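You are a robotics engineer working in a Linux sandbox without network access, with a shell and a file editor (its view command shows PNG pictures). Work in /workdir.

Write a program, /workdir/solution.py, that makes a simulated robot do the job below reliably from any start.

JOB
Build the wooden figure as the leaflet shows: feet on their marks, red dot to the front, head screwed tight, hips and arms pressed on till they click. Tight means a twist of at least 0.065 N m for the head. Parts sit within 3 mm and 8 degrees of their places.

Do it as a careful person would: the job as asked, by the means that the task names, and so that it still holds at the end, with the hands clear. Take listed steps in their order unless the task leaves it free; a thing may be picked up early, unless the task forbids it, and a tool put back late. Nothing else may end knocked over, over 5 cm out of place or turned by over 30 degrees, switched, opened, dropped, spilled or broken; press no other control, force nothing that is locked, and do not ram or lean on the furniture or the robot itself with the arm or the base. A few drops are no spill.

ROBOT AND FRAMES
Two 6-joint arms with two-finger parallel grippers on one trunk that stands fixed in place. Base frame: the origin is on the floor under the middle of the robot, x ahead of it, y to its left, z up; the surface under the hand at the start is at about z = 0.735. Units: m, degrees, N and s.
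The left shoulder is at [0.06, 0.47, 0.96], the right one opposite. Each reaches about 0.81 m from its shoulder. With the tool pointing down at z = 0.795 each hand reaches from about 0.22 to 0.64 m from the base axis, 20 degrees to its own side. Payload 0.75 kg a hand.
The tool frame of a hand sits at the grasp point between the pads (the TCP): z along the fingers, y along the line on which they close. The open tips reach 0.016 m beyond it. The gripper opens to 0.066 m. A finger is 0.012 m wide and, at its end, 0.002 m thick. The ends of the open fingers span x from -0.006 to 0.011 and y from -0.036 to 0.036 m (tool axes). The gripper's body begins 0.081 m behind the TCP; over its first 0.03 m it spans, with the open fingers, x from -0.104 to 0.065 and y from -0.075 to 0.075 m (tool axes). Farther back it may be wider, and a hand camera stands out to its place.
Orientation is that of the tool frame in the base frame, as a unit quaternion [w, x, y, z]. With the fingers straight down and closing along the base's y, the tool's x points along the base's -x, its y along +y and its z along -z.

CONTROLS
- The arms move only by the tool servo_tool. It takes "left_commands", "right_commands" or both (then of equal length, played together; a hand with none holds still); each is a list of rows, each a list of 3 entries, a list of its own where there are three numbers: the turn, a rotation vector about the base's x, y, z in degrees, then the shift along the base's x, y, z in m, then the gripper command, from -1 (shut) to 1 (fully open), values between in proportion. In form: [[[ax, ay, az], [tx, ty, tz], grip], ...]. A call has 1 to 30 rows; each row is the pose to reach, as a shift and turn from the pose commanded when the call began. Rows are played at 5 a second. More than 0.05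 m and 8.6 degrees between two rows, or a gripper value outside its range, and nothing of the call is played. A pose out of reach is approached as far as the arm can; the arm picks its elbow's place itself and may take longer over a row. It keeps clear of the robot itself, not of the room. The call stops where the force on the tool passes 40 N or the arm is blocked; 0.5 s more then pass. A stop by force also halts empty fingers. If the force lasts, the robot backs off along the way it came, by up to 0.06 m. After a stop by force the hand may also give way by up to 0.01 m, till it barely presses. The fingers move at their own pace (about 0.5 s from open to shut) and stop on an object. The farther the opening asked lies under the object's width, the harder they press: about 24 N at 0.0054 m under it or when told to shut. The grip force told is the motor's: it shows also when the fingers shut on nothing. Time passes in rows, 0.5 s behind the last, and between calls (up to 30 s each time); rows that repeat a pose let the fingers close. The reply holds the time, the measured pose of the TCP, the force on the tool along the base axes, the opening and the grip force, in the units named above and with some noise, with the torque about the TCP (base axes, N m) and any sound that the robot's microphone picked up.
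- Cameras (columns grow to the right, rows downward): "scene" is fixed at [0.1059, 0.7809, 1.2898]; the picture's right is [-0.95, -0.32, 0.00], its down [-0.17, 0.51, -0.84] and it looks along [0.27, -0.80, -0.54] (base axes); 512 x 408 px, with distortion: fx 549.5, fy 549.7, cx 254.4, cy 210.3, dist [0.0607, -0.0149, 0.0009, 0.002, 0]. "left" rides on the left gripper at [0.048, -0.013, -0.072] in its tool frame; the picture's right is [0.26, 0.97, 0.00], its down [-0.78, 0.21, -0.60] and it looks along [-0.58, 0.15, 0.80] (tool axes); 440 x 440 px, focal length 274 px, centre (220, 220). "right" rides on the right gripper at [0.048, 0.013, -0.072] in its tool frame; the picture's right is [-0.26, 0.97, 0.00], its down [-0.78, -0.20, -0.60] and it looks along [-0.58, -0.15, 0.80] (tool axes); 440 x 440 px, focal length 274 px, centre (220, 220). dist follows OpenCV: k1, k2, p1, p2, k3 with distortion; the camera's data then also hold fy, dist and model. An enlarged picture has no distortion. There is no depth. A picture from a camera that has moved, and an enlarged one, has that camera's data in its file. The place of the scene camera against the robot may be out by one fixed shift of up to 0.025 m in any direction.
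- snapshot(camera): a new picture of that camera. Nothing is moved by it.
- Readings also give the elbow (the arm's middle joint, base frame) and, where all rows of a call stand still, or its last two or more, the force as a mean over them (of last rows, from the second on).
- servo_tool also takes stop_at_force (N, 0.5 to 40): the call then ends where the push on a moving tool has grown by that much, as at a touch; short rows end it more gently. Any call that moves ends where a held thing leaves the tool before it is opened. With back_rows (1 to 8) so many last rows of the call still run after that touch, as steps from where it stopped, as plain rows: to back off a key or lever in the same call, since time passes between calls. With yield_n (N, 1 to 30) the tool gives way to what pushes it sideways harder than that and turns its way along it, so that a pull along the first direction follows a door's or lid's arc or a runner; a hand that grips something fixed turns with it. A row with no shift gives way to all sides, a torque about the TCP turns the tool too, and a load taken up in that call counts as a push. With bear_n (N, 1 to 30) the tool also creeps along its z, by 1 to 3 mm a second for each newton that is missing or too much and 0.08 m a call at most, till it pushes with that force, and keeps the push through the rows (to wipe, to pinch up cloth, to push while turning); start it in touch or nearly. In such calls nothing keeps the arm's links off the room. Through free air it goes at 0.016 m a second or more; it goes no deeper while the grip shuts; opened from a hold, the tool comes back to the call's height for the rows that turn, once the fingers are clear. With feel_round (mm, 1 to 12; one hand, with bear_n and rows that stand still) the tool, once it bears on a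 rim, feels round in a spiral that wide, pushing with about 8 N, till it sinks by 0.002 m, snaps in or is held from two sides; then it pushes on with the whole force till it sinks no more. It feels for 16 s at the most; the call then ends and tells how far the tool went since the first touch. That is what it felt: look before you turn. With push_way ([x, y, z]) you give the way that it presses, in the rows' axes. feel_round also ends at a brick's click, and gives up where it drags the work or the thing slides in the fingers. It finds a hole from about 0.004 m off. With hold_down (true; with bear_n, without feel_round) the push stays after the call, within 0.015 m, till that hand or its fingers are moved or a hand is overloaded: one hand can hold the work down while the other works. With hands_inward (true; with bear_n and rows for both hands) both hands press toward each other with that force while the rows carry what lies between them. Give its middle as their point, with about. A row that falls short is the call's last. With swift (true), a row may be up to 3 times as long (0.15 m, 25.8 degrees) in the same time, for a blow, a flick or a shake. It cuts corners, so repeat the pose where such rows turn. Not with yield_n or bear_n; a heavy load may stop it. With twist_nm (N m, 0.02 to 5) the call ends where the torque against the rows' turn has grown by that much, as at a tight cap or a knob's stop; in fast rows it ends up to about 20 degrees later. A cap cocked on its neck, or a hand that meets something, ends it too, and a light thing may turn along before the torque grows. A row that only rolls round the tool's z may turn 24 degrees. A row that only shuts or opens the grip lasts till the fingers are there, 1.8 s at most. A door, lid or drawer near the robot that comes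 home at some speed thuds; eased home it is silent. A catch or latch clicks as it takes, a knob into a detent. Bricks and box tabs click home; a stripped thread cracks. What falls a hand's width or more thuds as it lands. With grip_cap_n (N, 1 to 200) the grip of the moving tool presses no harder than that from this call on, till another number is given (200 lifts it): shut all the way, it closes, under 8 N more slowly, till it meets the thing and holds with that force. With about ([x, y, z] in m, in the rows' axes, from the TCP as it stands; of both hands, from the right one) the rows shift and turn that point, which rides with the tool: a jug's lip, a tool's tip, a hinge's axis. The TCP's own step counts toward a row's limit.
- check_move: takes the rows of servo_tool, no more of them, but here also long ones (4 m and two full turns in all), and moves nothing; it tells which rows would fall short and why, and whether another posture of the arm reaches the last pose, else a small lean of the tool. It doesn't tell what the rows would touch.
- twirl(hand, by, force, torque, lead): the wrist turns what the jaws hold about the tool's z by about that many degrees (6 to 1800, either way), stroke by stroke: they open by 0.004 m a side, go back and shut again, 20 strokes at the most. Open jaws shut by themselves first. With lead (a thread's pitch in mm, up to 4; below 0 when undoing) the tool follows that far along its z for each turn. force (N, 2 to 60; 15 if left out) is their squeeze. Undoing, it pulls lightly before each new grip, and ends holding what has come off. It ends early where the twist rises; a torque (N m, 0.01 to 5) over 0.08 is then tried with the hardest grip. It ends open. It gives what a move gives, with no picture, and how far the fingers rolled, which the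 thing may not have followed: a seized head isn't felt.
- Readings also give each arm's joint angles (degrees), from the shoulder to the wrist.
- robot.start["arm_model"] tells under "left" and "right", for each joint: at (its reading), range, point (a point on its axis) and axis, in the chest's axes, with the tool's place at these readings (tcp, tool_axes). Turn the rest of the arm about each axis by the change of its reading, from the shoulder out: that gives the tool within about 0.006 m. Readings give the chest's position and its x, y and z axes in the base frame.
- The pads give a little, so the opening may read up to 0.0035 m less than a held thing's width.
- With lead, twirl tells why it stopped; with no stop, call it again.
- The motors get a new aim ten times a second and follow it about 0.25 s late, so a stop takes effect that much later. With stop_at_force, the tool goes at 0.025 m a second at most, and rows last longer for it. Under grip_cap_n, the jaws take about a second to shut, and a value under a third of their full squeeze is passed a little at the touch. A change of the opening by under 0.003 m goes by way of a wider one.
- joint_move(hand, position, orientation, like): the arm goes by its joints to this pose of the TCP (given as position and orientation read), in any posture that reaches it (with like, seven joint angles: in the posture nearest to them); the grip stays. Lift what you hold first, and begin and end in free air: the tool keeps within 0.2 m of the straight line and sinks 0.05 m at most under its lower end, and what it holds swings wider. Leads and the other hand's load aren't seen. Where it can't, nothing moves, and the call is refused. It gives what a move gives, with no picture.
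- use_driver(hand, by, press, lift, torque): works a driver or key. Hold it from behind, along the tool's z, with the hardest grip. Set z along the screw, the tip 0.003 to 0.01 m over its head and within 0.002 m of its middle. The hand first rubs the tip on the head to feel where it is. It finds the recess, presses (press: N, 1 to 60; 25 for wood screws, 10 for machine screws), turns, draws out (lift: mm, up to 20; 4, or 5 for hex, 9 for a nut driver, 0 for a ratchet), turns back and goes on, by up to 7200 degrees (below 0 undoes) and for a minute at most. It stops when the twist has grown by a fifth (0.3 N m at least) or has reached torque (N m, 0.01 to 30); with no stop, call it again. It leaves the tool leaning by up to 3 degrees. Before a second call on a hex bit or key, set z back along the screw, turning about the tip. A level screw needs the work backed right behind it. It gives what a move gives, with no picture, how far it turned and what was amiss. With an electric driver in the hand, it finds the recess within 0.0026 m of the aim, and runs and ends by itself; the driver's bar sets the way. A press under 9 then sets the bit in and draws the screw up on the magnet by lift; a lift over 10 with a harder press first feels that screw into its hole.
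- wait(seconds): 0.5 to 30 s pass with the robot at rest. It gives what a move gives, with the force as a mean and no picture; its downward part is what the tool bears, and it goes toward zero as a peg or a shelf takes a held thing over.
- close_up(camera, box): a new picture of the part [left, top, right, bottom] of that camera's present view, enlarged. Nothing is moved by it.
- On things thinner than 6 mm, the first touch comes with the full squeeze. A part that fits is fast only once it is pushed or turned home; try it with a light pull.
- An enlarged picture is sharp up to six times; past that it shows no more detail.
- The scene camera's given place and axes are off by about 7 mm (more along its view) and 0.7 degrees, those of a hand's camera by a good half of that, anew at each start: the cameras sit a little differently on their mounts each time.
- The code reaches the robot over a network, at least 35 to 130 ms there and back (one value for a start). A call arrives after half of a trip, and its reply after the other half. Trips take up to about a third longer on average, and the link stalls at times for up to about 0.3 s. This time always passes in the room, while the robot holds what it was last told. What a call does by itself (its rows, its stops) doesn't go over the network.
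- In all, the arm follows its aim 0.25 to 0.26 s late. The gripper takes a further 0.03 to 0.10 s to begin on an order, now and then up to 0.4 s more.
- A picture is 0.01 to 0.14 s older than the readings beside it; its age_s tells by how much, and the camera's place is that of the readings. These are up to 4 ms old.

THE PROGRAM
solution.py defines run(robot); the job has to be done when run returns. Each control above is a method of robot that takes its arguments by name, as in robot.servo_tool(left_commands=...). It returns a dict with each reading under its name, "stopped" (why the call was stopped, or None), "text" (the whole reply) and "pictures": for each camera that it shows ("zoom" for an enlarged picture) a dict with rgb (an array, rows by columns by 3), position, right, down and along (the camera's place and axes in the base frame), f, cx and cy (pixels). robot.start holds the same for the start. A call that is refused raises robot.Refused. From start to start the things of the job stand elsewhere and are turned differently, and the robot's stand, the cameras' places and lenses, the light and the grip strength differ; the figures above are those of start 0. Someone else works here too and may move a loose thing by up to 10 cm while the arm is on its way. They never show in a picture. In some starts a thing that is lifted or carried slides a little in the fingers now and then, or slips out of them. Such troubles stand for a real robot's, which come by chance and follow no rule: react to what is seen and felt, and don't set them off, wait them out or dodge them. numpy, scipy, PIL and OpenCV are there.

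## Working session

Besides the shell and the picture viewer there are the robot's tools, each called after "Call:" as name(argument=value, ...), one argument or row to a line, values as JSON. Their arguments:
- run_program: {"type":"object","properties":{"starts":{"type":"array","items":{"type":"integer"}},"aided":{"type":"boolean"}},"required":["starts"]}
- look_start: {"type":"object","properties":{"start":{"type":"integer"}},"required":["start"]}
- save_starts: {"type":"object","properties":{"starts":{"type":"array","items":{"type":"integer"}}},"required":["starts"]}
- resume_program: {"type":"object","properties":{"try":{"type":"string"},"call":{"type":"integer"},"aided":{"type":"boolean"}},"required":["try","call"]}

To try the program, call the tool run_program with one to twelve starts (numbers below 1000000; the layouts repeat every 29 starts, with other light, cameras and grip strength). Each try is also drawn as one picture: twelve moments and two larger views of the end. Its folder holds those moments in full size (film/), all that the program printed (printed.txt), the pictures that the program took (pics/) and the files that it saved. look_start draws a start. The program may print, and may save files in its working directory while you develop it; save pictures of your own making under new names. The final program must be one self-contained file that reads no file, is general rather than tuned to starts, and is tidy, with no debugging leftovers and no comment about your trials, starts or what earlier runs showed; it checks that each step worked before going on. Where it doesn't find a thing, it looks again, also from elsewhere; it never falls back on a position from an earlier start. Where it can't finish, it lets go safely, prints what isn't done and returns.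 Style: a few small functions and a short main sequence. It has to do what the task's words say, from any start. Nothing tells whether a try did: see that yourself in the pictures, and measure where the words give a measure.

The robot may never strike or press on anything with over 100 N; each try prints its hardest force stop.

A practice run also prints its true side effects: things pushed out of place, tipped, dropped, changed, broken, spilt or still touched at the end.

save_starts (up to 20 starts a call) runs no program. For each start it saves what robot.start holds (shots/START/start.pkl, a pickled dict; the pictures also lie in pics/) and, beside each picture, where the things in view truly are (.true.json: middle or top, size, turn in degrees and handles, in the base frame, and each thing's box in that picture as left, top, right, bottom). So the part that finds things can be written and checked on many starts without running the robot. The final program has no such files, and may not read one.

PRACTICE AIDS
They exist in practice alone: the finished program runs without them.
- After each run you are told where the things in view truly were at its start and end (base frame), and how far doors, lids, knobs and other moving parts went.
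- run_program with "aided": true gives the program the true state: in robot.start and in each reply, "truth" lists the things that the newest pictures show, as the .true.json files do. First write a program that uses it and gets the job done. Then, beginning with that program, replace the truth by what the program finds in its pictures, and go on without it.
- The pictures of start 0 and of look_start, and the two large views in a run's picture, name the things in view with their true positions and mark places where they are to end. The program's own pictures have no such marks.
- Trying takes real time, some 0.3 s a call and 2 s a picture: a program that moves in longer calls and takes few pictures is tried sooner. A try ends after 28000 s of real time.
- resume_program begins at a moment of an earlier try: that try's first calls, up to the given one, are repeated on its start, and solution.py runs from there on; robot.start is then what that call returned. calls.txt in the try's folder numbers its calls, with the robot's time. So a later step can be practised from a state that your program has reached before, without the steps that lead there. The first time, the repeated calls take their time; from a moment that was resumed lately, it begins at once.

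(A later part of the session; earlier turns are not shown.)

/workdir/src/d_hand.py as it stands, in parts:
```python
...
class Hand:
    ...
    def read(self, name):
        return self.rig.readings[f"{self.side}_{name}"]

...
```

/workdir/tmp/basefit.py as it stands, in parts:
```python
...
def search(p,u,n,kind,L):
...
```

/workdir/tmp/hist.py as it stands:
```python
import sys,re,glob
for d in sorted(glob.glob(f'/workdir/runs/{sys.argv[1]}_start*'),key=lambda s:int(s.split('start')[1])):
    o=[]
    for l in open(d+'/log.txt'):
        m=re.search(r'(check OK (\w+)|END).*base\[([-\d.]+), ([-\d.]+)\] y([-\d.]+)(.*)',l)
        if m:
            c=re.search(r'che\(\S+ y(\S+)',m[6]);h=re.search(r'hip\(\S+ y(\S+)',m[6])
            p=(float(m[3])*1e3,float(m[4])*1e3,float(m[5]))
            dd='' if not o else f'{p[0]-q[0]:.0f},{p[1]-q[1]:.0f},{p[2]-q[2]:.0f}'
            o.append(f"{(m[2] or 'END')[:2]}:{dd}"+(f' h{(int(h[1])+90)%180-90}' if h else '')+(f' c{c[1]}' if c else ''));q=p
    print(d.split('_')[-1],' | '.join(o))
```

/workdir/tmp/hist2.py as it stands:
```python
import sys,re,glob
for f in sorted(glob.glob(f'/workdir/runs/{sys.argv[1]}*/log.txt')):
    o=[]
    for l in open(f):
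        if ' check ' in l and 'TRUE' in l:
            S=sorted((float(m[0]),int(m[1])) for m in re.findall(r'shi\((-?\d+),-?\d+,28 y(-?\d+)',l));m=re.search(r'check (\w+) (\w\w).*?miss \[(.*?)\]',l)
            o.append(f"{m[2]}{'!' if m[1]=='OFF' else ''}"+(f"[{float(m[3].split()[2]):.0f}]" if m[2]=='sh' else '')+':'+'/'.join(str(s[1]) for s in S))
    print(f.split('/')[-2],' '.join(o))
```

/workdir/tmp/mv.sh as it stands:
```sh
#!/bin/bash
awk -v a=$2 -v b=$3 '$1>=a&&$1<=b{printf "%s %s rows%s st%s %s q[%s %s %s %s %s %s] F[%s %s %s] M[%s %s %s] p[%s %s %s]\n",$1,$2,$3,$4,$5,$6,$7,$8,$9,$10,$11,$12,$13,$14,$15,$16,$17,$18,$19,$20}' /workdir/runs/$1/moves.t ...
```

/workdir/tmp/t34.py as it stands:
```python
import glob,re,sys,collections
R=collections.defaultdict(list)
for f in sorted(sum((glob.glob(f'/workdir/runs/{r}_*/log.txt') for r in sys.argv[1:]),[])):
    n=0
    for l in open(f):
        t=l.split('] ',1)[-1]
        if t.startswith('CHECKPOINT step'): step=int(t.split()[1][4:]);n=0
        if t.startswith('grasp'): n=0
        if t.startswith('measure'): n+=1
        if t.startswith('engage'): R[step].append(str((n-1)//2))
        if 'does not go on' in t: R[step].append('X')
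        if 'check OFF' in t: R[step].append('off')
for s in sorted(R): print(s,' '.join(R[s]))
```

```bash
cd /workdir && python3 tmp/hist.py 027 | cut -c1-220; python3 tmp/hist2.py 027; python3 tmp/t34.py 027; python3 - <<'E'
import glob,re
for d in sorted(glob.glob('/workdir/runs/02[1-7]_*')):
    try: L=open(d+'/log.txt').read().split('\n')
    except: continue
    o=[];stop=False
    for l in L:
        if "twist_nm" in l and 'torque' in l: stop=True
        m=re.search(r'\] roll (-?\d+) q6 (-?\d+) z ([\d.]+) M \[(.*)\]',l)
        if m: o.append(f"{m[2]}{'!' if stop else ''}"+(f"({m[4].split(',')[2].strip()})" if stop else ''));stop=False
    if o: print(d[-11:],' '.join(o))
E
python3 -m pyflakes --version; python3 -m pycodestyle --version; python3 -m ruff --version
```

```text
start33 sh: | sh:0,1,0 | sh:0,0,0 | th:0,0,0 | th:0,0,0 | hi:0,0,0 h0 | wa:0,0,0 h0 | ch:0,0,0 h0 c0 | ne:0,0,0 h0 c0 | he:1,-2,0 h0 c0 | ha:0,0,0 h0 c0 | wa:0,-1,0 h-1 c-1 | EN:0,0,0 h-1 c-1
start35 sh: | sh:0,0,0 | sh:0,0,0 | th:1,0,0 | th:0,-1,1 | hi:0,0,-1 h0 | wa:0,0,0 h0 | ch:0,0,0 h0 c1 | ne:0,0,0 h0 c-4 | he:1,-1,-1 h0 c-3 | ha:0,0,1 h-1 c-4 | wa:1,0,1 h0 c-4 | EN:0,0,0 h0 c-4
start40 sh: | sh:0,0,0 | sh:0,0,0 | th:1,1,-1 | th:0,0,1 | hi:-1,-1,0 h0 | wa:0,0,0 h0 | ch:0,0,0 h0 c0 | ne:0,0,0 h0 c-1 | he:0,-2,0 h0 c-1 | ha:0,0,0 h0 c-1 | wa:0,0,0 h0 c-1 | EN:0,0,0 h0 c-1
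start42 EN:
start46 sh: | sh:-1,0,-1 | sh:0,0,0 | th:0,0,0 | th:0,0,0 | hi:0,0,0 h2 | wa:0,0,0 h2 | ch:0,0,0 h2 c1 | ne:0,0,0 h2 c2 | he:-1,0,0 h2 c2 | ha:1,0,1 h2 c2 | wa:0,0,0 h2 c2 | EN:0,0,0 h2 c2
start48 sh: | sh:0,0,0 | sh:0,0,0 | th:0,0,0 | th:0,0,0 | hi:0,0,0 h2 | wa:0,0,0 h2 | ch:0,0,0 h2 c0 | ne:0,0,0 h2 c1 | he:3,-1,-1 h2 c2 | ha:0,0,0 h2 c2 | wa:0,0,0 h2 c2 | EN:0,0,0 h2 c2
start50 sh: | sh:0,0,3 | sh:0,0,0 | th:0,0,0 | th:0,0,0 | hi:0,0,0 h1 | wa:0,0,0 h1 | ch:0,0,0 h1 c1 | ne:0,0,0 h1 c1 | he:-1,0,-1 h2 c1 | ha:0,1,1 h2 c1 | wa:0,0,0 h1 c1 | EN:0,0,0 h1 c1
start52 sh: | sh:0,0,0 | sh:0,0,0 | th:-1,4,-4 | th:0,0,0 | hi:0,0,0 h0 | wa:0,0,0 h0 | ch:0,0,0 h0 c0 | ne:0,0,0 h0 c0 | he:-1,2,-1 h1 c2 | ha:0,0,0 h1 c2 | wa:0,0,0 h1 c2 | EN:0,0,0 h1 c2
027_start33 sh[1]:-2 sh[0]:0/-2 sh[-3]:0/-2 th:0/-2 th:0/-2 hi:0/-2 wa:-1/-1 ch:-1/-1 ne:-1/-1 he:-1/-1 ha:-1/-1 wa:-1/-2
027_start35 sh[-0]:1 sh[-0]:-1/1 sh[-1]:-1/1 th:-1/1 th:-1/1 hi:-1/1 wa:-1/1 ch:-1/1 ne:-1/1 he:-1/1 ha:-1/1 wa:-1/1
027_start40 sh[1]:0 sh[0]:2/-3 sh[-4]:2/-3 th:3/-3 th:2/-4 hi:2/-4 wa:2/-4 ch:2/-4 ne:2/-4 he:1/-4 ha:1/-4 wa:1/-4
027_start42 
027_start46 sh[1]:0 sh![4]:3/0 sh[1]:-1/0 sh[-1]:-1/0 th:-1/1 th:-2/1 hi:-2/1 wa:-2/1 ch:-2/1 ne:-2/2 he:-2/1 ha:-2/1 wa:-2/1
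027_start48 sh[-0]:-2 sh[1]:-3/-2 sh[1]:-3/-2 th:-3/-2 th:-3/-2 hi:-3/-2 wa:-3/-2 ch:-3/-2 ne:-3/-2 he:-4/-2 ha:-4/-2 wa:-4/-2
027_start50 sh[1]:-1 sh[-1]:2/0 sh[-2]:2/0 th:2/0 th:2/0 hi:2/0 wa:2/0 ch:2/0 ne:2/0 he:2/0 ha:2/0 wa:2/-1
027_start52 sh[1]:1 sh[0]:2/1 sh[-1]:2/1 th:2/0 th:2/0 hi:2/0 wa:2/0 ch:2/0 ne:2/0 he:3/1 ha:3/1 wa:2/1
0 1 1 1 1 1 1 1
1 1 1 1 1 off 1 1 1
2 1 1 1 1 1 1 1
3 1 1 1 1 1 1 1
4 1 1 1 1 1 1 1
5 1 1 1 1 1 1 1
6 1 1 1 1 1 1 1
7 1 1 1 1 1 1 1
8 1 1 1 1 1 1 1
9 1 1 1 1 2 1 1
10 1 1 1 1 1 6 1
/021_start0 160 159 160 159 160 160 159 -125!(-0.12) -148!(-0.12)
021_start13 160 161 160 160 160 160 160 -121!(-0.12) -147!(-0.15)
/021_start2 160 160 160 160 160 160 159 -111!(-0.13) -149!(-0.19)
021_start20 160 160 160 160 160 160 159 -116!(-0.16) -149!(-0.19)
/021_start7 160 160 160 159 160 160 159 -139!(-0.14) -144!(-0.12)
/021_start9 159 160 160 159 159 159 159 -126!(-0.1) -148!(-0.1)
/022_start1 160 160 159 160 159 160 159 -123!(-0.09) -143!(-0.16)
022_start18 160 160 160 160 160 160 160 -139!(-0.11) -144!(-0.13)
/022_start5 160 160 160 159 160 160 159 -107!(-0.19) -147!(-0.2)
/022_start6 160 160 160 160 160 160 159 -120!(-0.13) -147!(-0.14)
/023_start1 160 159 160 160 160 159 160 -133!(-0.1) -145!(-0.12)
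023_start18 160 160 160 160 160 160 159 -139!(-0.1) -144!(-0.16)
023_start19 160 160 160 160 160 159 159 -122!(-0.11) -147!(-0.15)
023_start25 160 160 159 160 160 159 160 -110!(-0.14) -139!(-0.16)
/023_start3 159 159 160 159 160 159 160 -120!(-0.12) -147!(-0.14)
/023_start4 160 159 160 160 160 160 159 -130!(-0.12) -142!(-0.09)
/023_start5 160 160 160 159 159 160 160 -95!(-0.14) -148!(-0.17)
/023_start6 159 160 159 160 160 160 159 -140!(-0.1) -145!(-0.09)
024_start10 160 160 159 160 160 159 159 -125!(-0.15) -136!(-0.13)
024_start11 160 160 160 160 160 160 159 -111!(-0.14) -146!(-0.15)
024_start12 160 160 160 160 160 160 159 -136!(-0.13) -147!(-0.15)
024_start14 159 160 160 160 159 160 159 -110!(-0.17) -149!(-0.15)
024_start16 160 160 160 160 160 160 159 -134!(-0.11) -145!(-0.16)
024_start17 160 159 160 159 160 160 160 47!(-0.13) -146!(-0.17)
/024_start8 160 160 160 160 160 159 159 -112!(-0.12) -148!(-0.15)
025_start15 160 159 160 160 159 159 160 -107!(-0.12) -140!(-0.16)
025_start22 160 160 160 160 160 160 160 -125!(-0.16) -147!(-0.17)
025_start24 160 160 159 160 160 159 159 -111!(-0.18) -148!(-0.21)
025_start26 160 159 160 159 160 160 160 -113!(-0.13) -149!(-0.19)
025_start27 160 160 159 160 160 160 159 -139!(-0.11) -146!(-0.14)
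025_start28 160 160 160 159 160 160 160 -132!(-0.11) -148!(-0.16)
027_start33 159 160 160 159 160 160 159 -119!(-0.15) -148!(-0.18)
027_start35 160 160 160 160 160 160 159 -134!(-0.07) -141!(-0.1)
027_start40 160 159 160 160 160 160 159 -124!(-0.15) -142!(-0.18)
027_start46 160 160 160 159 159 160 159 -111!(-0.13) -148!(-0.19)
027_start48 160 160 159 159 160 160 159 -61!(-0.15) -142!(-0.14)
027_start50 160 160 160 160 160 159 160 -100!(-0.11) -135!(-0.06)
027_start52 160 160 160 160 160 160 159 -133!(-0.14) -147!(-0.19)
python3.13: No module named pyflakes
python3.13: No module named pycodestyle
python3.13: No module named ruff
```

```bash
cd /workdir && python3 - <<'E'
import glob,re
for d in sorted(glob.glob('/workdir/runs/02[4-7]_*')):
    L=open(d+'/log.txt').read().split('\n')
    o=[];tot=0;M=[]
    for l in L:
        m=re.search(r'\] roll (-?\d+) q6 (-?\d+) z ([\d.]+) M \[(.*)\]',l)
        if m:
            a,q=int(m[1]),int(m[2]);start=160-a if a!=40 else -150
            tot+=q-start;o.append(tot);M.append(float(m[4].split(',')[2]))
    if o: print(d[-11:],o[0],o[-3:],M)
E
tmp/mv.sh 027_start50 0 9999 | grep " head " | tail -22; sed -n 1,200p dev/h3.py | head -60; cat runs/016*/log.txt | tail -30 | cut -c1-200
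```

```text
024_start10 305 [2161, 2186, 2200] [0.04, 0.03, 0.04, 0.02, 0.02, 0.01, 0.08, -0.15, -0.13]
024_start11 305 [2164, 2203, 2207] [-0.04, 0.03, -0.01, 0.04, 0.03, 0.01, 0.08, -0.14, -0.15]
024_start12 312 [2171, 2185, 2188] [-0.04, 0.05, 0.01, 0.01, -0.01, 0.03, 0.1, -0.13, -0.15]
024_start14 304 [2159, 2198, 2199] [0.0, 0.03, 0.03, -0.01, 0.04, 0.01, 0.06, -0.17, -0.15]
024_start16 316 [2175, 2191, 2196] [0.01, 0.02, 0.04, 0.01, 0.03, 0.04, 0.1, -0.11, -0.16]
024_start17 308 [2165, 2362, 2366] [0.06, 0.02, 0.06, 0.03, 0.04, 0.06, 0.01, -0.13, -0.17]
/024_start8 300 [2158, 2196, 2198] [0.04, -0.02, 0.04, 0.06, 0.03, 0.04, 0.08, -0.12, -0.15]
025_start15 316 [2171, 2214, 2224] [0.01, -0.05, 0.02, 0.03, 0.02, 0.0, 0.06, -0.12, -0.16]
025_start22 306 [2166, 2191, 2194] [0.02, 0.05, -0.01, 0.01, 0.0, 0.04, 0.06, -0.16, -0.17]
025_start24 312 [2167, 2206, 2208] [0.01, 0.02, -0.02, 0.02, 0.01, 0.04, 0.07, -0.18, -0.21]
025_start26 304 [2162, 2199, 2200] [0.04, 0.03, 0.03, 0.01, 0.03, 0.02, 0.03, -0.13, -0.19]
025_start27 311 [2167, 2178, 2182] [0.03, 0.04, 0.0, 0.03, 0.03, 0.01, 0.06, -0.11, -0.14]
025_start28 313 [2172, 2190, 2192] [0.01, 0.06, 0.03, 0.02, 0.07, 0.01, 0.06, -0.11, -0.16]
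027_start33 309 [2166, 2197, 2199] [0.01, 0.01, 0.05, 0.08, 0.01, 0.01, 0.04, -0.15, -0.18]
027_start35 303 [2161, 2176, 2185] [0.05, -0.04, 0.05, 0.01, -0.01, 0.01, 0.09, -0.07, -0.1]
027_start40 307 [2165, 2191, 2199] [0.02, 0.01, 0.02, 0.05, 0.02, 0.03, 0.09, -0.15, -0.18]
027_start46 307 [2164, 2203, 2205] [0.03, 0.02, 0.0, 0.02, 0.02, 0.02, 0.08, -0.13, -0.19]
027_start48 310 [2166, 2255, 2263] [0.06, 0.02, 0.02, 0.04, 0.01, 0.02, 0.0, -0.15, -0.14]
027_start50 315 [2174, 2224, 2239] [0.0, 0.02, 0.02, 0.03, 0.02, 0.04, 0.01, -0.11, -0.06]
027_start52 311 [2170, 2187, 2190] [-0.01, 0.01, 0.02, 0.03, 0.05, 0.02, 0.08, -0.14, -0.19]
623 right rows4 st0 head q[59.88 31.76 57.78 -1.79 89.89 159.77] F[4.9 10.0 1.7] M[-0.03 0.11 0.01] p[0.3216 -0.0316 0.9866]
624 right rows16 st0 head q[59.81 31.65 57.89 -2.03 90.06 -149.52] F[-1.2 -1.6 -2.7] M[0.12 -0.1 -0.02] p[0.3223 -0.0332 0.987]
625 right rows2 st0 head q[60.04 32.47 56.73 -2.03 90.57 -149.53] F[-5.9 -10.2 -3.6] M[0.1 -0.12 0.03] p[0.3218 -0.0299 0.9858]
626 right rows4 st0 head q[60.03 32.61 56.5 -2.03 90.65 -149.55] F[-4.9 -9.0 0.6] M[0.13 -0.13 0.0] p[0.3222 -0.0295 0.9857]
627 right rows20 st0 head q[60.49 32.85 56.31 -1.42 90.62 159.48] F[-2.0 -4.6 -0.1] M[0.03 -0.09 0.04] p[0.3172 -0.0256 0.9845]
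628 right rows4 st0 head q[60.4 32.91 56.18 -1.78 90.71 160.03] F[-3.5 -6.4 -1.6] M[0.18 -0.02 0.0] p[0.3191 -0.0265 0.9847]
629 right rows16 st0 head q[60.27 32.9 56.12 -1.7 90.58 -149.89] F[-1.4 -3.2 -1.7] M[0.11 -0.03 -0.02] p[0.3202 -0.0264 0.9851]
630 right rows2 st0 head q[59.83 32.68 56.72 -1.86 90.51 -150.32] F[6.2 11.6 1.5] M[0.13 -0.02 -0.01] p[0.3231 -0.0303 0.9839]
631 right rows2 st0 head q[59.84 32.37 56.95 -1.86 90.59 -150.31] F[6.7 10.4 0.7] M[0.17 -0.01 0.01] p[0.3224 -0.0313 0.9855]
632 right rows4 st0 head q[60.15 32.31 57.01 -1.86 90.6 -150.14] F[7.1 13.3 1.2] M[-0.07 0.13 -0.02] p[0.3199 -0.0301 0.9857]
633 right rows20 st0 head q[60.56 31.88 57.87 -1.57 89.97 159.89] F[3.5 8.6 -0.7] M[0.11 0.04 0.01] p[0.3154 -0.0286 0.985]
634 right rows4 st0 head q[60.06 31.82 57.92 -1.71 89.91 160.03] F[4.7 6.7 1.3] M[0.08 0.03 0.04] p[0.3197 -0.0311 0.9853]
635 right rows16 st0 head q[60.06 31.75 57.87 -1.95 90.39 -149.64] F[3.2 6.6 0.6] M[-0.1 0.05 0.0] p[0.3196 -0.0328 0.9862]
636 right rows2 st0 head q[60.06 32.44 56.73 -1.86 90.42 -149.97] F[-5.3 -10.8 -4.0] M[0.13 -0.08 -0.01] p[0.3214 -0.0291 0.986]
637 right rows4 st0 head q[60.05 32.46 56.72 -1.86 90.25 -149.98] F[-4.3 -6.6 -0.1] M[0.09 -0.15 0.04] p[0.3218 -0.0286 0.9859]
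638 right rows20 st1 head q[59.62 32.59 56.57 -2.17 90.78 -100.01] F[3.2 6.5 6.4] M[-0.32 0.08 -0.11] p[0.3254 -0.0322 0.9856]
639 right rows4 st0 head q[59.61 32.47 56.88 -2.09 90.36 -100.48] F[3.9 6.3 1.5] M[-0.15 0.02 0.01] p[0.3254 -0.0318 0.985]
640 right rows5 st0 head q[59.33 32.67 56.12 -1.22 91.6 -150.36] F[-6.5 -9.5 -3.3] M[0.08 -0.12 0.01] p[0.3241 -0.033 0.9871]
641 right rows2 st0 head q[59.81 32.58 56.84 -1.7 90.5 -150.01] F[6.5 12.4 1.3] M[-0.03 0.08 0.05] p[0.3226 -0.0305 0.9842]
642 right rows2 st0 head q[60.04 32.09 57.43 -1.78 90.0 -149.76] F[7.9 12.9 2.6] M[-0.08 0.18 0.01] p[0.3208 -0.03 0.9855]
643 right rows4 st0 head q[60.24 32.15 57.27 -1.87 90.19 -149.68] F[4.8 7.2 -0.3] M[0.09 0.04 0.02] p[0.3195 -0.0293 0.9858]
644 right rows13 st1 head q[60.32 31.65 58.12 -2.33 89.3 -135.3] F[3.5 6.1 5.2] M[-0.42 0.06 -0.06] p[0.3202 -0.0298 0.9858]
def finish(f):
    world=f.world;let_go(f.hand,f.width);world.loose.remove(f.thing);world.done.append(f.step);world.base=level(world.base)
def run(robot):
    rig,world,ex=restore(robot,'/workdir/runs/017_start20/ck_0537.pkl')
    try:
        for k in (9,10):
            checkpoint(f'step{k}',rig,world)
            f=put_on(world,rig.hands,STEPS[k]);f.engage();f.lower(0.002);f.close_look();f.press();dbg('pressed',f.miss()*MM);f.close_look();finish(f)
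        for h in rig.hands: travel_home(world,h)
    except Exception: dbg(traceback.format_exc());print('EXC')
[569 792s cpu2]   more q6 -84.3 lead 2.31 w 23.6 Fg 30.1 M 0.18 off [0.43 1.1  1.7 ]
[570 794s cpu2]   more q6 -80.5 lead 2.45 w 23.6 Fg 29.6 M 0.23 off [0.43 1.1  1.81]
[571 795s cpu2]   more q6 -76.4 lead 2.35 w 23.6 Fg 30.3 M 0.26 off [0.53 1.09 1.81]
[572 797s cpu2]   more q6 -72.4 lead 2.37 w 23.6 Fg 30.3 M 0.2 off [0.53 1.09 1.81]
[573 798s cpu2]   more q6 -68.8 lead 2.75 w 23.6 Fg 29.7 M 0.26 off [0.53 1.19 1.81]
[574 800s cpu2]   more q6 -64.7 lead 2.66 w 23.6 Fg 29.5 M 0.3 off [0.83 1.09 1.63]
[575 801s cpu2]   more q6 -60.7 lead 2.74 w 23.6 Fg 29.6 M 0.27 off [0.83 1.19 1.73]
[576 803s cpu2]   more q6 -56.8 lead 2.78 w 23.6 Fg 30.3 M 0.3 off [1.34 1.39 1.94]
[577 804s cpu2]   more q6 -53.0 lead 2.98 w 23.6 Fg 29.7 M 0.33 off [1.44 1.39 1.94]
[578 806s cpu2]   more q6 -49.0 lead 2.96 w 23.8 Fg 30.3 M 0.31 off [1.74 1.28 1.87]
[579 808s cpu2]   more q6 -44.9 lead 2.87 w 23.8 Fg 30.0 M 0.31 off [1.74 1.28 1.87]
[580 809s cpu2]   more q6 -41.3 lead 3.29 w 23.8 Fg 29.8 M 0.34 off [1.84 1.38 1.87]
[581 811s cpu2]   more q6 -37.2 lead 3.24 w 23.8 Fg 29.6 M 0.33 off [2.05 1.57 1.93]
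[582 812s cpu2]   more q6 -33.4 lead 3.43 w 23.8 Fg 30.3 M 0.4 off [2.05 1.57 1.93]
[583 814s cpu2]   more q6 -29.3 lead 3.27 w 23.8 Fg 30.0 M 0.4 off [2.16 1.68 1.81]
[584 815s cpu2]   more q6 -25.4 lead 3.39 w 23.8 Fg 30.2 M 0.41 off [2.26 1.68 1.82]
[585 817s cpu2]   more q6 -21.0 lead 2.98 w 23.8 Fg 30.1 M 0.32 off [1.95 1.48 1.83]
[586 818s cpu2]   more q6 -16.7 lead 2.71 w 23.9 Fg 30.2 M 0.3 off [1.76 1.48 1.84]
[587 820s cpu2]   more q6 -12.4 lead 2.43 w 24.0 Fg 30.0 M 0.27 off [1.05 1.48 1.52]
[588 822s cpu2]   more q6 -8.4 lead 2.38 w 24.0 Fg 30.3 M 0.2 off [1.26 1.39 1.34]
[589 823s cpu2]   more q6 -3.1 lead 1.09 w 23.8 Fg 29.9 M 0.08 off [1.16 1.69 1.42]
[590 825s cpu2]   more q6 0.4 lead 1.62 w 23.8 Fg 29.9 M 0.1 off [0.68 2.59 1.43]
[591 826s cpu2]   more q6 3.9 lead 2.12 w 23.6 Fg 29.8 M 0.19 off [0.67 2.39 1.43]
[592 828s cpu2]   more q6 7.9 lead 2.06 w 23.6 Fg 30.0 M 0.26 off [1.28 2.   1.44]
[593 829s cpu2]   more q6 11.0 lead 3.05 w 23.6 Fg 30.2 M 0.35 off [1.28 2.   1.44]
[594 831s cpu2]   more q6 15.4 lead 2.65 w 23.8 Fg 29.9 M 0.34 off [0.98 1.7  1.44]
[595 832s cpu2]   more q6 19.3 lead 2.66 w 23.8 Fg 30.1 M 0.32 off [1.18 1.5  1.34]
[596 834s cpu2]   more q6 23.5 lead 2.52 w 24.0 Fg 29.8 M 0.25 off [1.19 2.11 1.42]
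[597 835s cpu2]   more q6 27.7 lead 2.29 w 24.1 Fg 30.3 M 0.22 off [1.6  2.71 1.13]
[600 835s cpu2]    truth ([0.385, 0.081, 0.979], 159.0) ([0.385, 0.081, 0.807], -99.0) ([0.385, 0.081, 0.919], -98.0) ([0.384, 0.081, 0.93], -98.0)
```

```bash
cd /workdir && grep -n "CHECKPOINT step10" runs/027_start50/log.txt; awk '/CHECKPOINT step10/{f=1} f' runs/027_start50/log.txt | cut -c1-200 | head -40; ls runs/027_start50/dbg | tail -22
```

```text
200:[697 902s cpu102] CHECKPOINT step10 697
[697 902s cpu102] CHECKPOINT step10 697
[697 902s cpu103] best_of waving arm left score 3.78 at [0.4  0.09 0.74] lean 9->80 goal [ 0.31 -0.07  0.94]
[704 920s cpu103] refind waving arm 0.76 [ 0.    0.    0.14  0.04 -0.42  0.07]
[707 922s cpu104] refind waving arm 0.72 [ 0.    0.   -0.15  0.1   0.04  0.06]
[713 929s cpu104] grasp waving arm width 10.6/13.8 hold err [-0.59 -0.11  0.11 -0.95  0.    1.78] skew 0
[715 931s cpu104] find_base right [-0.02 -0.08  1.08 -0.04  0.72 -0.56]
[722 952s cpu105] measure [0.79 0.59] miss [-0.47 -0.27 -1.7  -1.11  1.07 24.71] hips [0.01 0.01 0.54] chest [0.01 0.01 0.66]
[724 952s cpu105] marks -103.6 -> -103.0 ([0.318, -0.033, 0.807], -103.0, 0)
[727 952s cpu106] measure [0.53 0.64] miss [-0.36 -0.76 -0.08 -2.65  1.8  24.66] hips [-0.02 -0.01  0.32] chest [ 0.05 -0.06  0.72]
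[731 954s cpu106] measure [0.55 0.7 ] miss [-4.2   0.35  0.19 -0.18 -0.33 14.38] hips [-0.04 -0.04  0.46] chest [ 0.06 -0.05  0.17]
[737 958s cpu107] measure [0.56 0.65] miss [-1.88  0.35 -0.37 -0.72 -0.69  8.62] hips [-0.08 -0.03  0.48] chest [ 0.08 -0.02  0.23]
[741 960s cpu107] measure [0.57 0.65] miss [-2.   -0.01 -0.31 -0.48 -0.45 13.35] hips [-0.02 -0.06  0.49] chest [ 0.1  -0.08  0.32]
[748 965s cpu107] measure [0.59 0.63] miss [-1.08  0.48 -0.26 -2.84 -0.12  7.24] hips [ 0.06 -0.04  0.51] chest [ 0.1  -0.07  0.36]
[752 966s cpu108] measure [0.62 0.65] miss [-0.58  0.03 -0.21 -2.2   0.05  9.78] hips [ 0.   -0.    0.45] chest [0.1  0.05 0.1 ]
[758 971s cpu108] measure [0.58 0.66] miss [-0.    0.67  0.17 -1.33 -0.93  8.68] hips [-0.01 -0.06  0.29] chest [ 0.04 -0.11  0.41]
[762 972s cpu108] measure [0.62 0.66] miss [ 0.17  0.65  0.59 -1.43 -0.55 14.88] hips [-0.01  0.02  0.28] chest [0.1  0.04 0.34]
[769 977s cpu109] measure [0.57 0.62] miss [-0.27 -0.18 -0.12 -0.12 -0.16  8.6 ] hips [ 0.   -0.01  0.62] chest [0.08 0.02 0.05]
[773 979s cpu109] measure [0.57 0.67] miss [-0.69 -0.1  -0.37  0.45 -1.39 14.83] hips [-0.01 -0.02  0.45] chest [ 0.12 -0.01  0.13]
[780 984s cpu110] measure [0.58 0.64] miss [-0.31  0.26  0.16 -0.74  0.38  8.55] hips [-0.01 -0.02  0.52] chest [ 0.09 -0.01  0.13]
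[784 985s cpu110] measure [0.61 0.69] miss [ 0.26  0.14  0.31 -0.18  0.58 13.62] hips [ 0.01 -0.01  0.44] chest [ 0.08 -0.02  0.22]
[791 990s cpu110] measure [0.73 0.63] miss [ 0.25  0.05 -0.5  -0.94  0.24  3.62] hips [-0.04 -0.04  0.74] chest [ 0.08 -0.05  0.35]
[791 990s cpu110] engage miss [ 0.25  0.05 -0.5  -0.94  0.24  3.62]
[792 992s cpu110] lower 0.003 miss [ 0.41  0.1  -0.31 -1.07  0.2   1.07]
[795 992s cpu111] measure [0.76 0.63] miss [ 0.47 -0.45 -0.17 -1.01  0.19  1.53] hips [ 0.03 -0.01  0.72] chest [ 0.17 -0.04  0.35]
[796 994s cpu111]     servo_tool {} None heard: snap
[803 999s cpu111] measure [0.76 0.68] miss [-0.4   0.45 -0.29  0.09  0.29 -0.11] hips [-0.01  0.    0.42] chest [ 0.04 -0.14  0.74]
[803 999s cpu111] check OK waving arm miss [-0.4   0.45 -0.29  0.09  0.29 -0.11] TRUE base[0.318, -0.033] y-103.0 shi(13,9,28 y-1 t0) thi(-13,-0,84 y66 t0) shi(-13,8,28 y2 t0) thi(14,-1,84 y51 t0) wai
[803 999s cpu111] CHECKPOINT clear 803
[806 1013s cpu111] END base[0.318, -0.033] y-103.0 shi(13,9,28 y-1 t0) thi(-13,-0,84 y66 t0) shi(-13,8,28 y2 t0) thi(14,-1,84 y51 t0) wai(-1,-0,147 y-138 t0) che(0,0,175 y1 t0) nec(0,-1,202 y-29 t0) h
0685_090_hanging.jpg
0689_091_hanging.jpg
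0697_092_hanging.jpg
0704_093_find.jpg
0707_094_find.jpg
0722_095_waving.jpg
0724_096_marks.jpg
0727_097_waving.jpg
0731_098_waving.jpg
0737_099_waving.jpg
0741_100_waving.jpg
0748_101_waving.jpg
0752_102_waving.jpg
0758_103_waving.jpg
0762_104_waving.jpg
0769_105_waving.jpg
0773_106_waving.jpg
0780_107_waving.jpg
0784_108_waving.jpg
0791_109_waving.jpg
0795_110_waving.jpg
0803_111_waving.jpg
```

```bash
cd /workdir; ls; wc -l src/*; cat build.py; grep -n "TIGHT" src/*; grep -n "def keep_trying" -A32 src/j_main.py
```

```text
__pycache__
bak
build.py
dev
dev0.py
kin.py
montage.py
pics
runs
shots
showlog.py
solution.py
src
start0
tmp
tools_truth.py
   143 src/a_geometry.py
   134 src/b_shapes.py
   249 src/c_vision.py
   173 src/d_hand.py
   251 src/e_world.py
   175 src/f_calibrate.py
   104 src/g_survey.py
   233 src/g_xidentify.py
   290 src/h_plan.py
   369 src/i_handle.py
    89 src/j_main.py
  2210 total
import glob,sys
src=''.join(open(f).read() for f in sorted(glob.glob('/workdir/src/*.py')))
if len(sys.argv)>1: src+='\n\n'+open('/workdir/dev/common.py').read()+'\n\n'+open(f'/workdir/dev/{sys.argv[1]}.py').read()
open('/workdir/solution.py','w').write(src);compile(src,'solution.py','exec');print(len(src.splitlines()),'lines')
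src/i_handle.py:5:TIGHT = 0.11
src/i_handle.py:359:        firm = "torque" in (hand.roll(angle, step, twist_nm=TIGHT)["stopped"] or "")
73:def keep_trying(task, world, hands):
74-    """Repeats a task after each setback till it is through, or till too many come without a step getting done."""
75-    world.setbacks = 0
76-    while world.setbacks < 8:
77-        try:
78-            return task(world, hands)
79-        except (Trouble, ValueError, IndexError) as trouble:
80-            print("Setback:", trouble)
81-            world.setbacks += 1
82-
83-
84-def run(robot):
85-    hands, world = Rig(robot).hands, World()
86-    keep_trying(build, world, hands)
87-    keep_trying(clear_hands, world, hands)
88-    left = [step.name for step in world.todo]
89-    print("Not done: " + ", ".join(left) if left else "The figure is built.")
```

```bash
cd /workdir; mkdir -p bak/ctx10_start; cp -r src dev bak/ctx10_start/; cat src/a_geometry.py src/b_shapes.py
```

```text
"""Builds the wooden figure with two soft arms, guided by the two hand cameras."""
import itertools
import re
from collections import namedtuple
from contextlib import suppress
from functools import cache, cached_property, partial

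import cv2
import numpy as np
from scipy import ndimage
from scipy.optimize import least_squares
from scipy.spatial import ConvexHull, cKDTree
from scipy.spatial.transform import Rotation

cv2.setNumThreads(1)
RANDOM = np.random.default_rng(0)
inv, norm, rad, deg = np.linalg.inv, np.linalg.norm, np.radians, np.degrees

# ---------------------------------------------------------------- geometry

TABLE, BOARD, DISC = 0.735, 0.747, 0.7555
STAND = (0.177, 0.826)
UP = np.array([0.0, 0.0, 1.0])
SIDE = {"left": -1, "right": 1}
JOINT_LOW, JOINT_HIGH = rad([-175, -104, 2, -175, -105, -175]), rad([175, 70, 170, 175, 126, 175])
UPPER_ARM, FOREARM, WRIST = np.array([0.0595, 0.0, 0.3]), 0.3, 0.1997
KINK = np.arctan2(UPPER_ARM[0], UPPER_ARM[2])


def spin(axis, angle):
    """4 x 4 turns about a coordinate axis, for one angle or an array of them."""
    i, j = (axis + 1) % 3, (axis + 2) % 3
    T = np.zeros(np.shape(angle) + (4, 4))
    T[..., axis, axis] = T[..., 3, 3] = 1
    T[..., i, i] = T[..., j, j] = np.cos(angle)
    T[..., j, i] = np.sin(angle)
    T[..., i, j] = -T[..., j, i]
    return T


def shift(x, y, z):
    T = np.eye(4)
    T[:3, 3] = x, y, z
    return T


def placed(T, origins):
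    """The turns of the poses T at other origins."""
    T = np.array(np.broadcast_to(T, np.broadcast_shapes(T.shape[:-2], np.shape(origins)[:-1]) + (4, 4)))
    T[..., :3, 3] = origins
    return T


def raised(T, height):
    return placed(T, T[..., :3, 3] + height * UP)


def twist(x):
    """The pose that a rotation vector and a shift stand for."""
    T = shift(*x[3:6])
    T[:3, :3] = cv2.Rodrigues(np.array(x[:3], float))[0]
    return T


def turn_of(T):
    return Rotation.from_matrix(T[..., :3, :3]).as_rotvec()


def nudge(T, x):
    """T turned about its own origin and shifted, both along the parent's axes."""
    moved = twist(x) @ T
    moved[:3, 3] = T[:3, 3] + x[3:6]
    return moved


def backed(T, distance):
    """Tool poses drawn back along the fingers."""
    return T @ shift(0, 0, -distance)


def gap(A, B):
    """The nudge that takes pose A to pose B."""
    return np.r_[turn_of(B @ inv(A)), B[:3, 3] - A[:3, 3]]


def apply(T, points):
    return points @ np.swapaxes(T[..., :3, :3], -1, -2) + (T[..., None, :3, 3] if T.ndim > 2 else T[:3, 3])


def unit(v):
    return v / np.maximum(norm(v, axis=-1, keepdims=True), 1e-12)


def heading(v):
    return np.arctan2(v[1], v[0])


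def wrap(angle):
    return (angle + np.pi) % (2 * np.pi) - np.pi


def grid(*axes):
    return np.array(list(itertools.product(*axes)), float).T


def tool_turn(azimuth, lean, roll=0.0):
    """Fingers pointing down, then leant towards the azimuth and rolled (degrees)."""
    return spin(2, rad(azimuth)) @ spin(1, rad(180 - lean)) @ spin(2, rad(roll))


def shoulder(side):
    return np.array([0.06, -0.47 * SIDE[side], 0.96])


def links(side, q):
    """Poses of the elbow, the wrist and the tool at the joint angles q (... x 6)."""
    elbow = shift(*shoulder(side)) @ spin(2, q[..., 0]) @ spin(1, q[..., 1]) @ shift(*UPPER_ARM)
    wrist = elbow @ spin(1, q[..., 2]) @ shift(0, 0, FOREARM) @ spin(2, q[..., 3])
    return elbow, wrist, wrist @ spin(1, q[..., 4]) @ spin(2, q[..., 5]) @ shift(0, 0, WRIST)


def joints(side, T, offsets=0.0):
    """Joint angles for tool poses, and by how much they clear the limits (below 0: out of reach)."""
    w = T[..., :3, 3] - WRIST * T[..., :3, 2] - shoulder(side)
    upper = norm(UPPER_ARM)
    c = ((w * w).sum(-1) - upper**2 - FOREARM**2) / (2 * upper * FOREARM)
    bend = np.arccos(np.clip(c, -1, 1))
    yaw = np.arctan2(w[..., 1], w[..., 0])
    pitch = np.arctan2(np.hypot(w[..., 0], w[..., 1]), w[..., 2]) - KINK
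    pitch = pitch - np.arctan2(FOREARM * np.sin(bend), upper + FOREARM * np.cos(bend))
    M = spin(1, -pitch - bend - KINK) @ spin(2, -yaw) @ T
    q = np.stack([yaw, pitch, bend + KINK, np.arctan2(M[..., 1, 2], M[..., 0, 2]),
                  np.arccos(np.clip(M[..., 2, 2], -1, 1)), np.arctan2(M[..., 2, 1], -M[..., 2, 0])], -1) - offsets
    room = np.minimum(q - JOINT_LOW, JOINT_HIGH - q).min(-1)
    return q, np.minimum(np.minimum(room, q[..., 4] - rad(10)), (0.985 - c) * 3)


def camera_mount(side):
    s = SIDE[side]
    u, _, v = np.linalg.svd([[-0.2558 * s, -0.7763, -0.5762], [0.9667, -0.2054 * s, -0.1525 * s], [0, -0.596, 0.803]])
    T = shift(0.0482, 0.0128 * s, -0.0726)
    T[:3, :3] = u @ v
    return T


# ---------------------------------------------------------------- shapes, as convex lumps (sizes in mm)

# An outline of a material is not traced where it lies over one of the materials listed with it.
MATERIALS = {"wood": ["wood"], "brown": ["wood", "metal", "brown"], "metal": ["metal"],
             "black": ["black", "wood"], "mark": ["wood", "metal"]}


class Lump:
    def __init__(self, points, kind="wood", traced=True):
        self.points, self.kind, self.traced = np.reshape(points, (-1, 3)) / 1000, kind, traced

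    @cached_property
    def planes(self):
        return ConvexHull(self.points).equations

    @cached_property
    def skin(self):
        """Points about 2.5 mm apart all over the surface."""
        if self.kind == "mark":
            return self.points
        patches = []
        for corners in self.points[ConvexHull(self.points).simplices]:
            n = int(np.ptp(corners, axis=0).max() / 0.002) + 2
            a, b = np.triu_indices(n)
            patches.append(np.c_[a, b - a, n - 1 - b] @ corners / (n - 1))
        return thinned(np.vstack(patches), 0.0025)


def thinned(points, spacing):
    """One point from each cell of a grid."""
    cells = np.rint(points / spacing).astype(np.int64) @ [1, 1 << 20, 1 << 40]
    return points[np.unique(cells, return_index=True)[1]]


def skin_of(shape):
    return np.vstack([lump.skin for lump in shape])


def rings(rows, power=2.0, count=24):
    """Superellipses with the rows (z, radius) or (z, half width, half depth)."""
    a = np.arange(count) * 2 * np.pi / count
    c, s = (np.sign(v) * abs(v) ** (2 / power) for v in (np.cos(a), np.sin(a)))
    return np.vstack([np.c_[row[1] * c, row[-1] * s, np.full(count, row[0])] for row in rows])


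def ball(radius):
    return rings([(radius * np.sin(a), radius * np.cos(a)) for a in rad(np.arange(-80, 81, 20))], count=16)


def box(x, y, z):
    return np.array(list(itertools.product(x, y, z)), float)


def limb(points, x, z, angle):
    """Points laid from (x, z) along the direction that is turned by the angle from up towards x."""
    return apply(shift(x, 0, z) @ spin(1, rad(angle)), points)


def turned(*rows):
    return Lump(rings(rows))


def arm_shape(*joints_xz):
    """An arm about the middle of its shoulder ball, from the (x, z) of its top, elbow, wrist and tip."""
    profiles = [[(0, 6.5), (0.12, 6.9), (0.3, 6.9), (0.6, 6.1), (0.88, 5.3)],
                [(0.1, 5.4), (0.3, 6.0), (0.55, 5.4), (0.93, 4.0)],
                [(0.1, 2.9, 3.6), (0.3, 4.2, 5.2), (0.5, 4.6, 5.6), (0.75, 4.0, 4.9), (1, 2.0, 2.5)]]
    lumps = [Lump(ball(8.8))]
    for (a, b), profile in zip(itertools.pairwise(np.array(joints_xz)), profiles):
        rows = [(row[0] * norm(b - a), *row[1:]) for row in profile]
        lumps.append(Lump(limb(rings(rows, count=16), *a, deg(np.arctan2(*(b - a))))))
    return lumps + [Lump(ball(r) + [x, 0, z]) for (x, z), r in zip(joints_xz[1:3], (5.4, 3.8))]


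def foot_mark(x):
    a = np.arange(32) * np.pi / 16 + np.pi / 32
    return Lump(np.c_[x + 9.1 * np.cos(a), 8.55 * np.sin(a) + np.where(a < np.pi, 19.2, -1.0), 0 * a], "mark")


def board_shape(x, y, pegs):
    return [Lump(box((-x, x), (-y, y), (-12, 0)), "brown")] + [
        Lump(rings([(0, 2), (top, 2)], count=8) + [*place, 0], "metal") for *place, top in pegs]


def finger_shape(s):
    tip = np.array([(-1.3, 0, 16), (8.9, 0, 16), (8.4, 1.7, 16), (-1.5, 1, 16),
                    (-16.8, 4.3, -26), (18.1, 4.8, -26), (16.2, 21.1, -26), (-17.3, 19.5, -26)])
    root = np.vstack([tip[4:], box((-30, 33), (3, 30), (-60, -45))])
    return [Lump(tip * [1, s, 1], "black"), Lump(root * [1, s, 1], "black", False)]


FINGERS = [finger_shape(1), finger_shape(-1)]
GRIPPER_BODY = [Lump(box((-30, 30), (-78, 78), (-125, -77)), "black", False),
                Lump(box((-104, -30), (-25, 25), (-135, -93)), "black", False),
                Lump(box((38, 66), (-28, 28), (-95, -68)), "black", False)]
LEAFLET = Lump(np.vstack([box((-2, 195), (-212, 212), (0,)), box((94, 99), (-212, 212), (267,))]))
BOARDS = [board_shape(75, 70, [(-50, -35, 12), (0, -34, 10), (-30, 42, 18)]),
          board_shape(47.5, 70, box((-28, 28), (-25.5, 42.5), (21,)))]
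SHAPES = {
    "base": [foot_mark(13), foot_mark(-13),
             Lump(rings([(-6.3, 62), (-3.2, 61.2), (-0.9, 58.9), (0, 55.7)], count=64), "brown"),
             Lump(rings([(-20.5, 62), (-6.3, 62)], count=64), "brown", False)]
            + [Lump(rings([(0, 1.8), (119.5, 1.8), (123.5, 0.8)], count=12) + [x, 0, 0], "metal") for x in (13, -13)],
    "shin": [turned((16, 4.9), (22, 5.7), (30, 7.0), (38, 8.2), (44, 8.55), (48, 8.4), (52, 8.0), (56, 6.8)),
             Lump(ball(5.7) + [0, 0, 12.2]),
             Lump(np.vstack([rings([(0, r), (7.5, r)], 2.6, 16) + [0, y, 0] for y, r in ((-1.7, 6.3), (19.4, 6.8))]))],
    "thigh": [turned((9, 7.1), (20, 8.6), (30, 9.8), (36, 10.5), (40, 10.7), (45, 9.8)),
              turned((0, 5.1), (2, 6.4), (4, 7), (6, 7), (8, 6.3), (9.5, 5)),
              turned((45, 7.5), (47, 8.35), (49, 8.75), (51, 8.75), (53, 8.25), (56, 6.35))],
    "hips": [Lump(rings([(0, 22.3, 13.4), (3, 24.1, 14.8), (8, 25.1, 15.3), (14, 23.6, 14.2), (20, 21.2, 12.8),
                         (28, 16.3, 10)], 2.45, 32)),
             Lump(box((-2.45, 2.45), (-2.45, 2.45), (28, 83)), "metal"),
             Lump(rings([(83, 1.7), (102.3, 1.7), (103, 1.1)], count=12), "metal")],
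    "waist": [turned((0, 9.9), (2, 11), (4.5, 11.8), (7, 12.05), (9.5, 11.8), (12, 11), (14, 9.9))],
    "chest": [Lump(rings([(0, 16, 9.6), (10, 18.9, 11.8), (20, 21.6, 13.3), (28, 24, 14.5), (34, 24.1, 14.7),
                          (37.8, 23.3, 13.9), (42, 17.5, 10.2)], 2.45, 32))]
             + [Lump(box((20 * s, 39.1 * s), (-2.4, 2.4), (23.6, 26.4)), "metal") for s in (1, -1)]
             + [Lump(box((34.2 * s, 37.8 * s), (-1.8, 1.8), (26.4, 35.1)), "metal") for s in (1, -1)],
    "neck": [turned((0, 6.1), (2, 6.75), (5.5, 7), (9, 6.75), (11, 6.1))],
    "head": [turned((0, 6.7), (3, 8.7), (7, 10.5), (12, 11.95), (17, 12.8), (21, 12.9), (25, 12.1), (28, 10.8),
                    (31, 8.5), (33, 5.2), (34, 1.8))],
    "hanging arm": arm_shape((9.3, -5.4), (20.9, -41.8), (25.8, -74.8), (27, -96.1)),
    "waving arm": arm_shape((-8, 0.7), (-44.1, 3.6), (-64.5, 30.7), (-75.1, 48.8)),
}


def untraced(shape):
    """The same shape as mere background, which hides outlines or blends with them."""
    return [Lump(lump.points * 1000, lump.kind, False) for lump in shape if lump.kind != "mark"]


BACKGROUND = {name: untraced(shape) for name, shape in SHAPES.items()}
```

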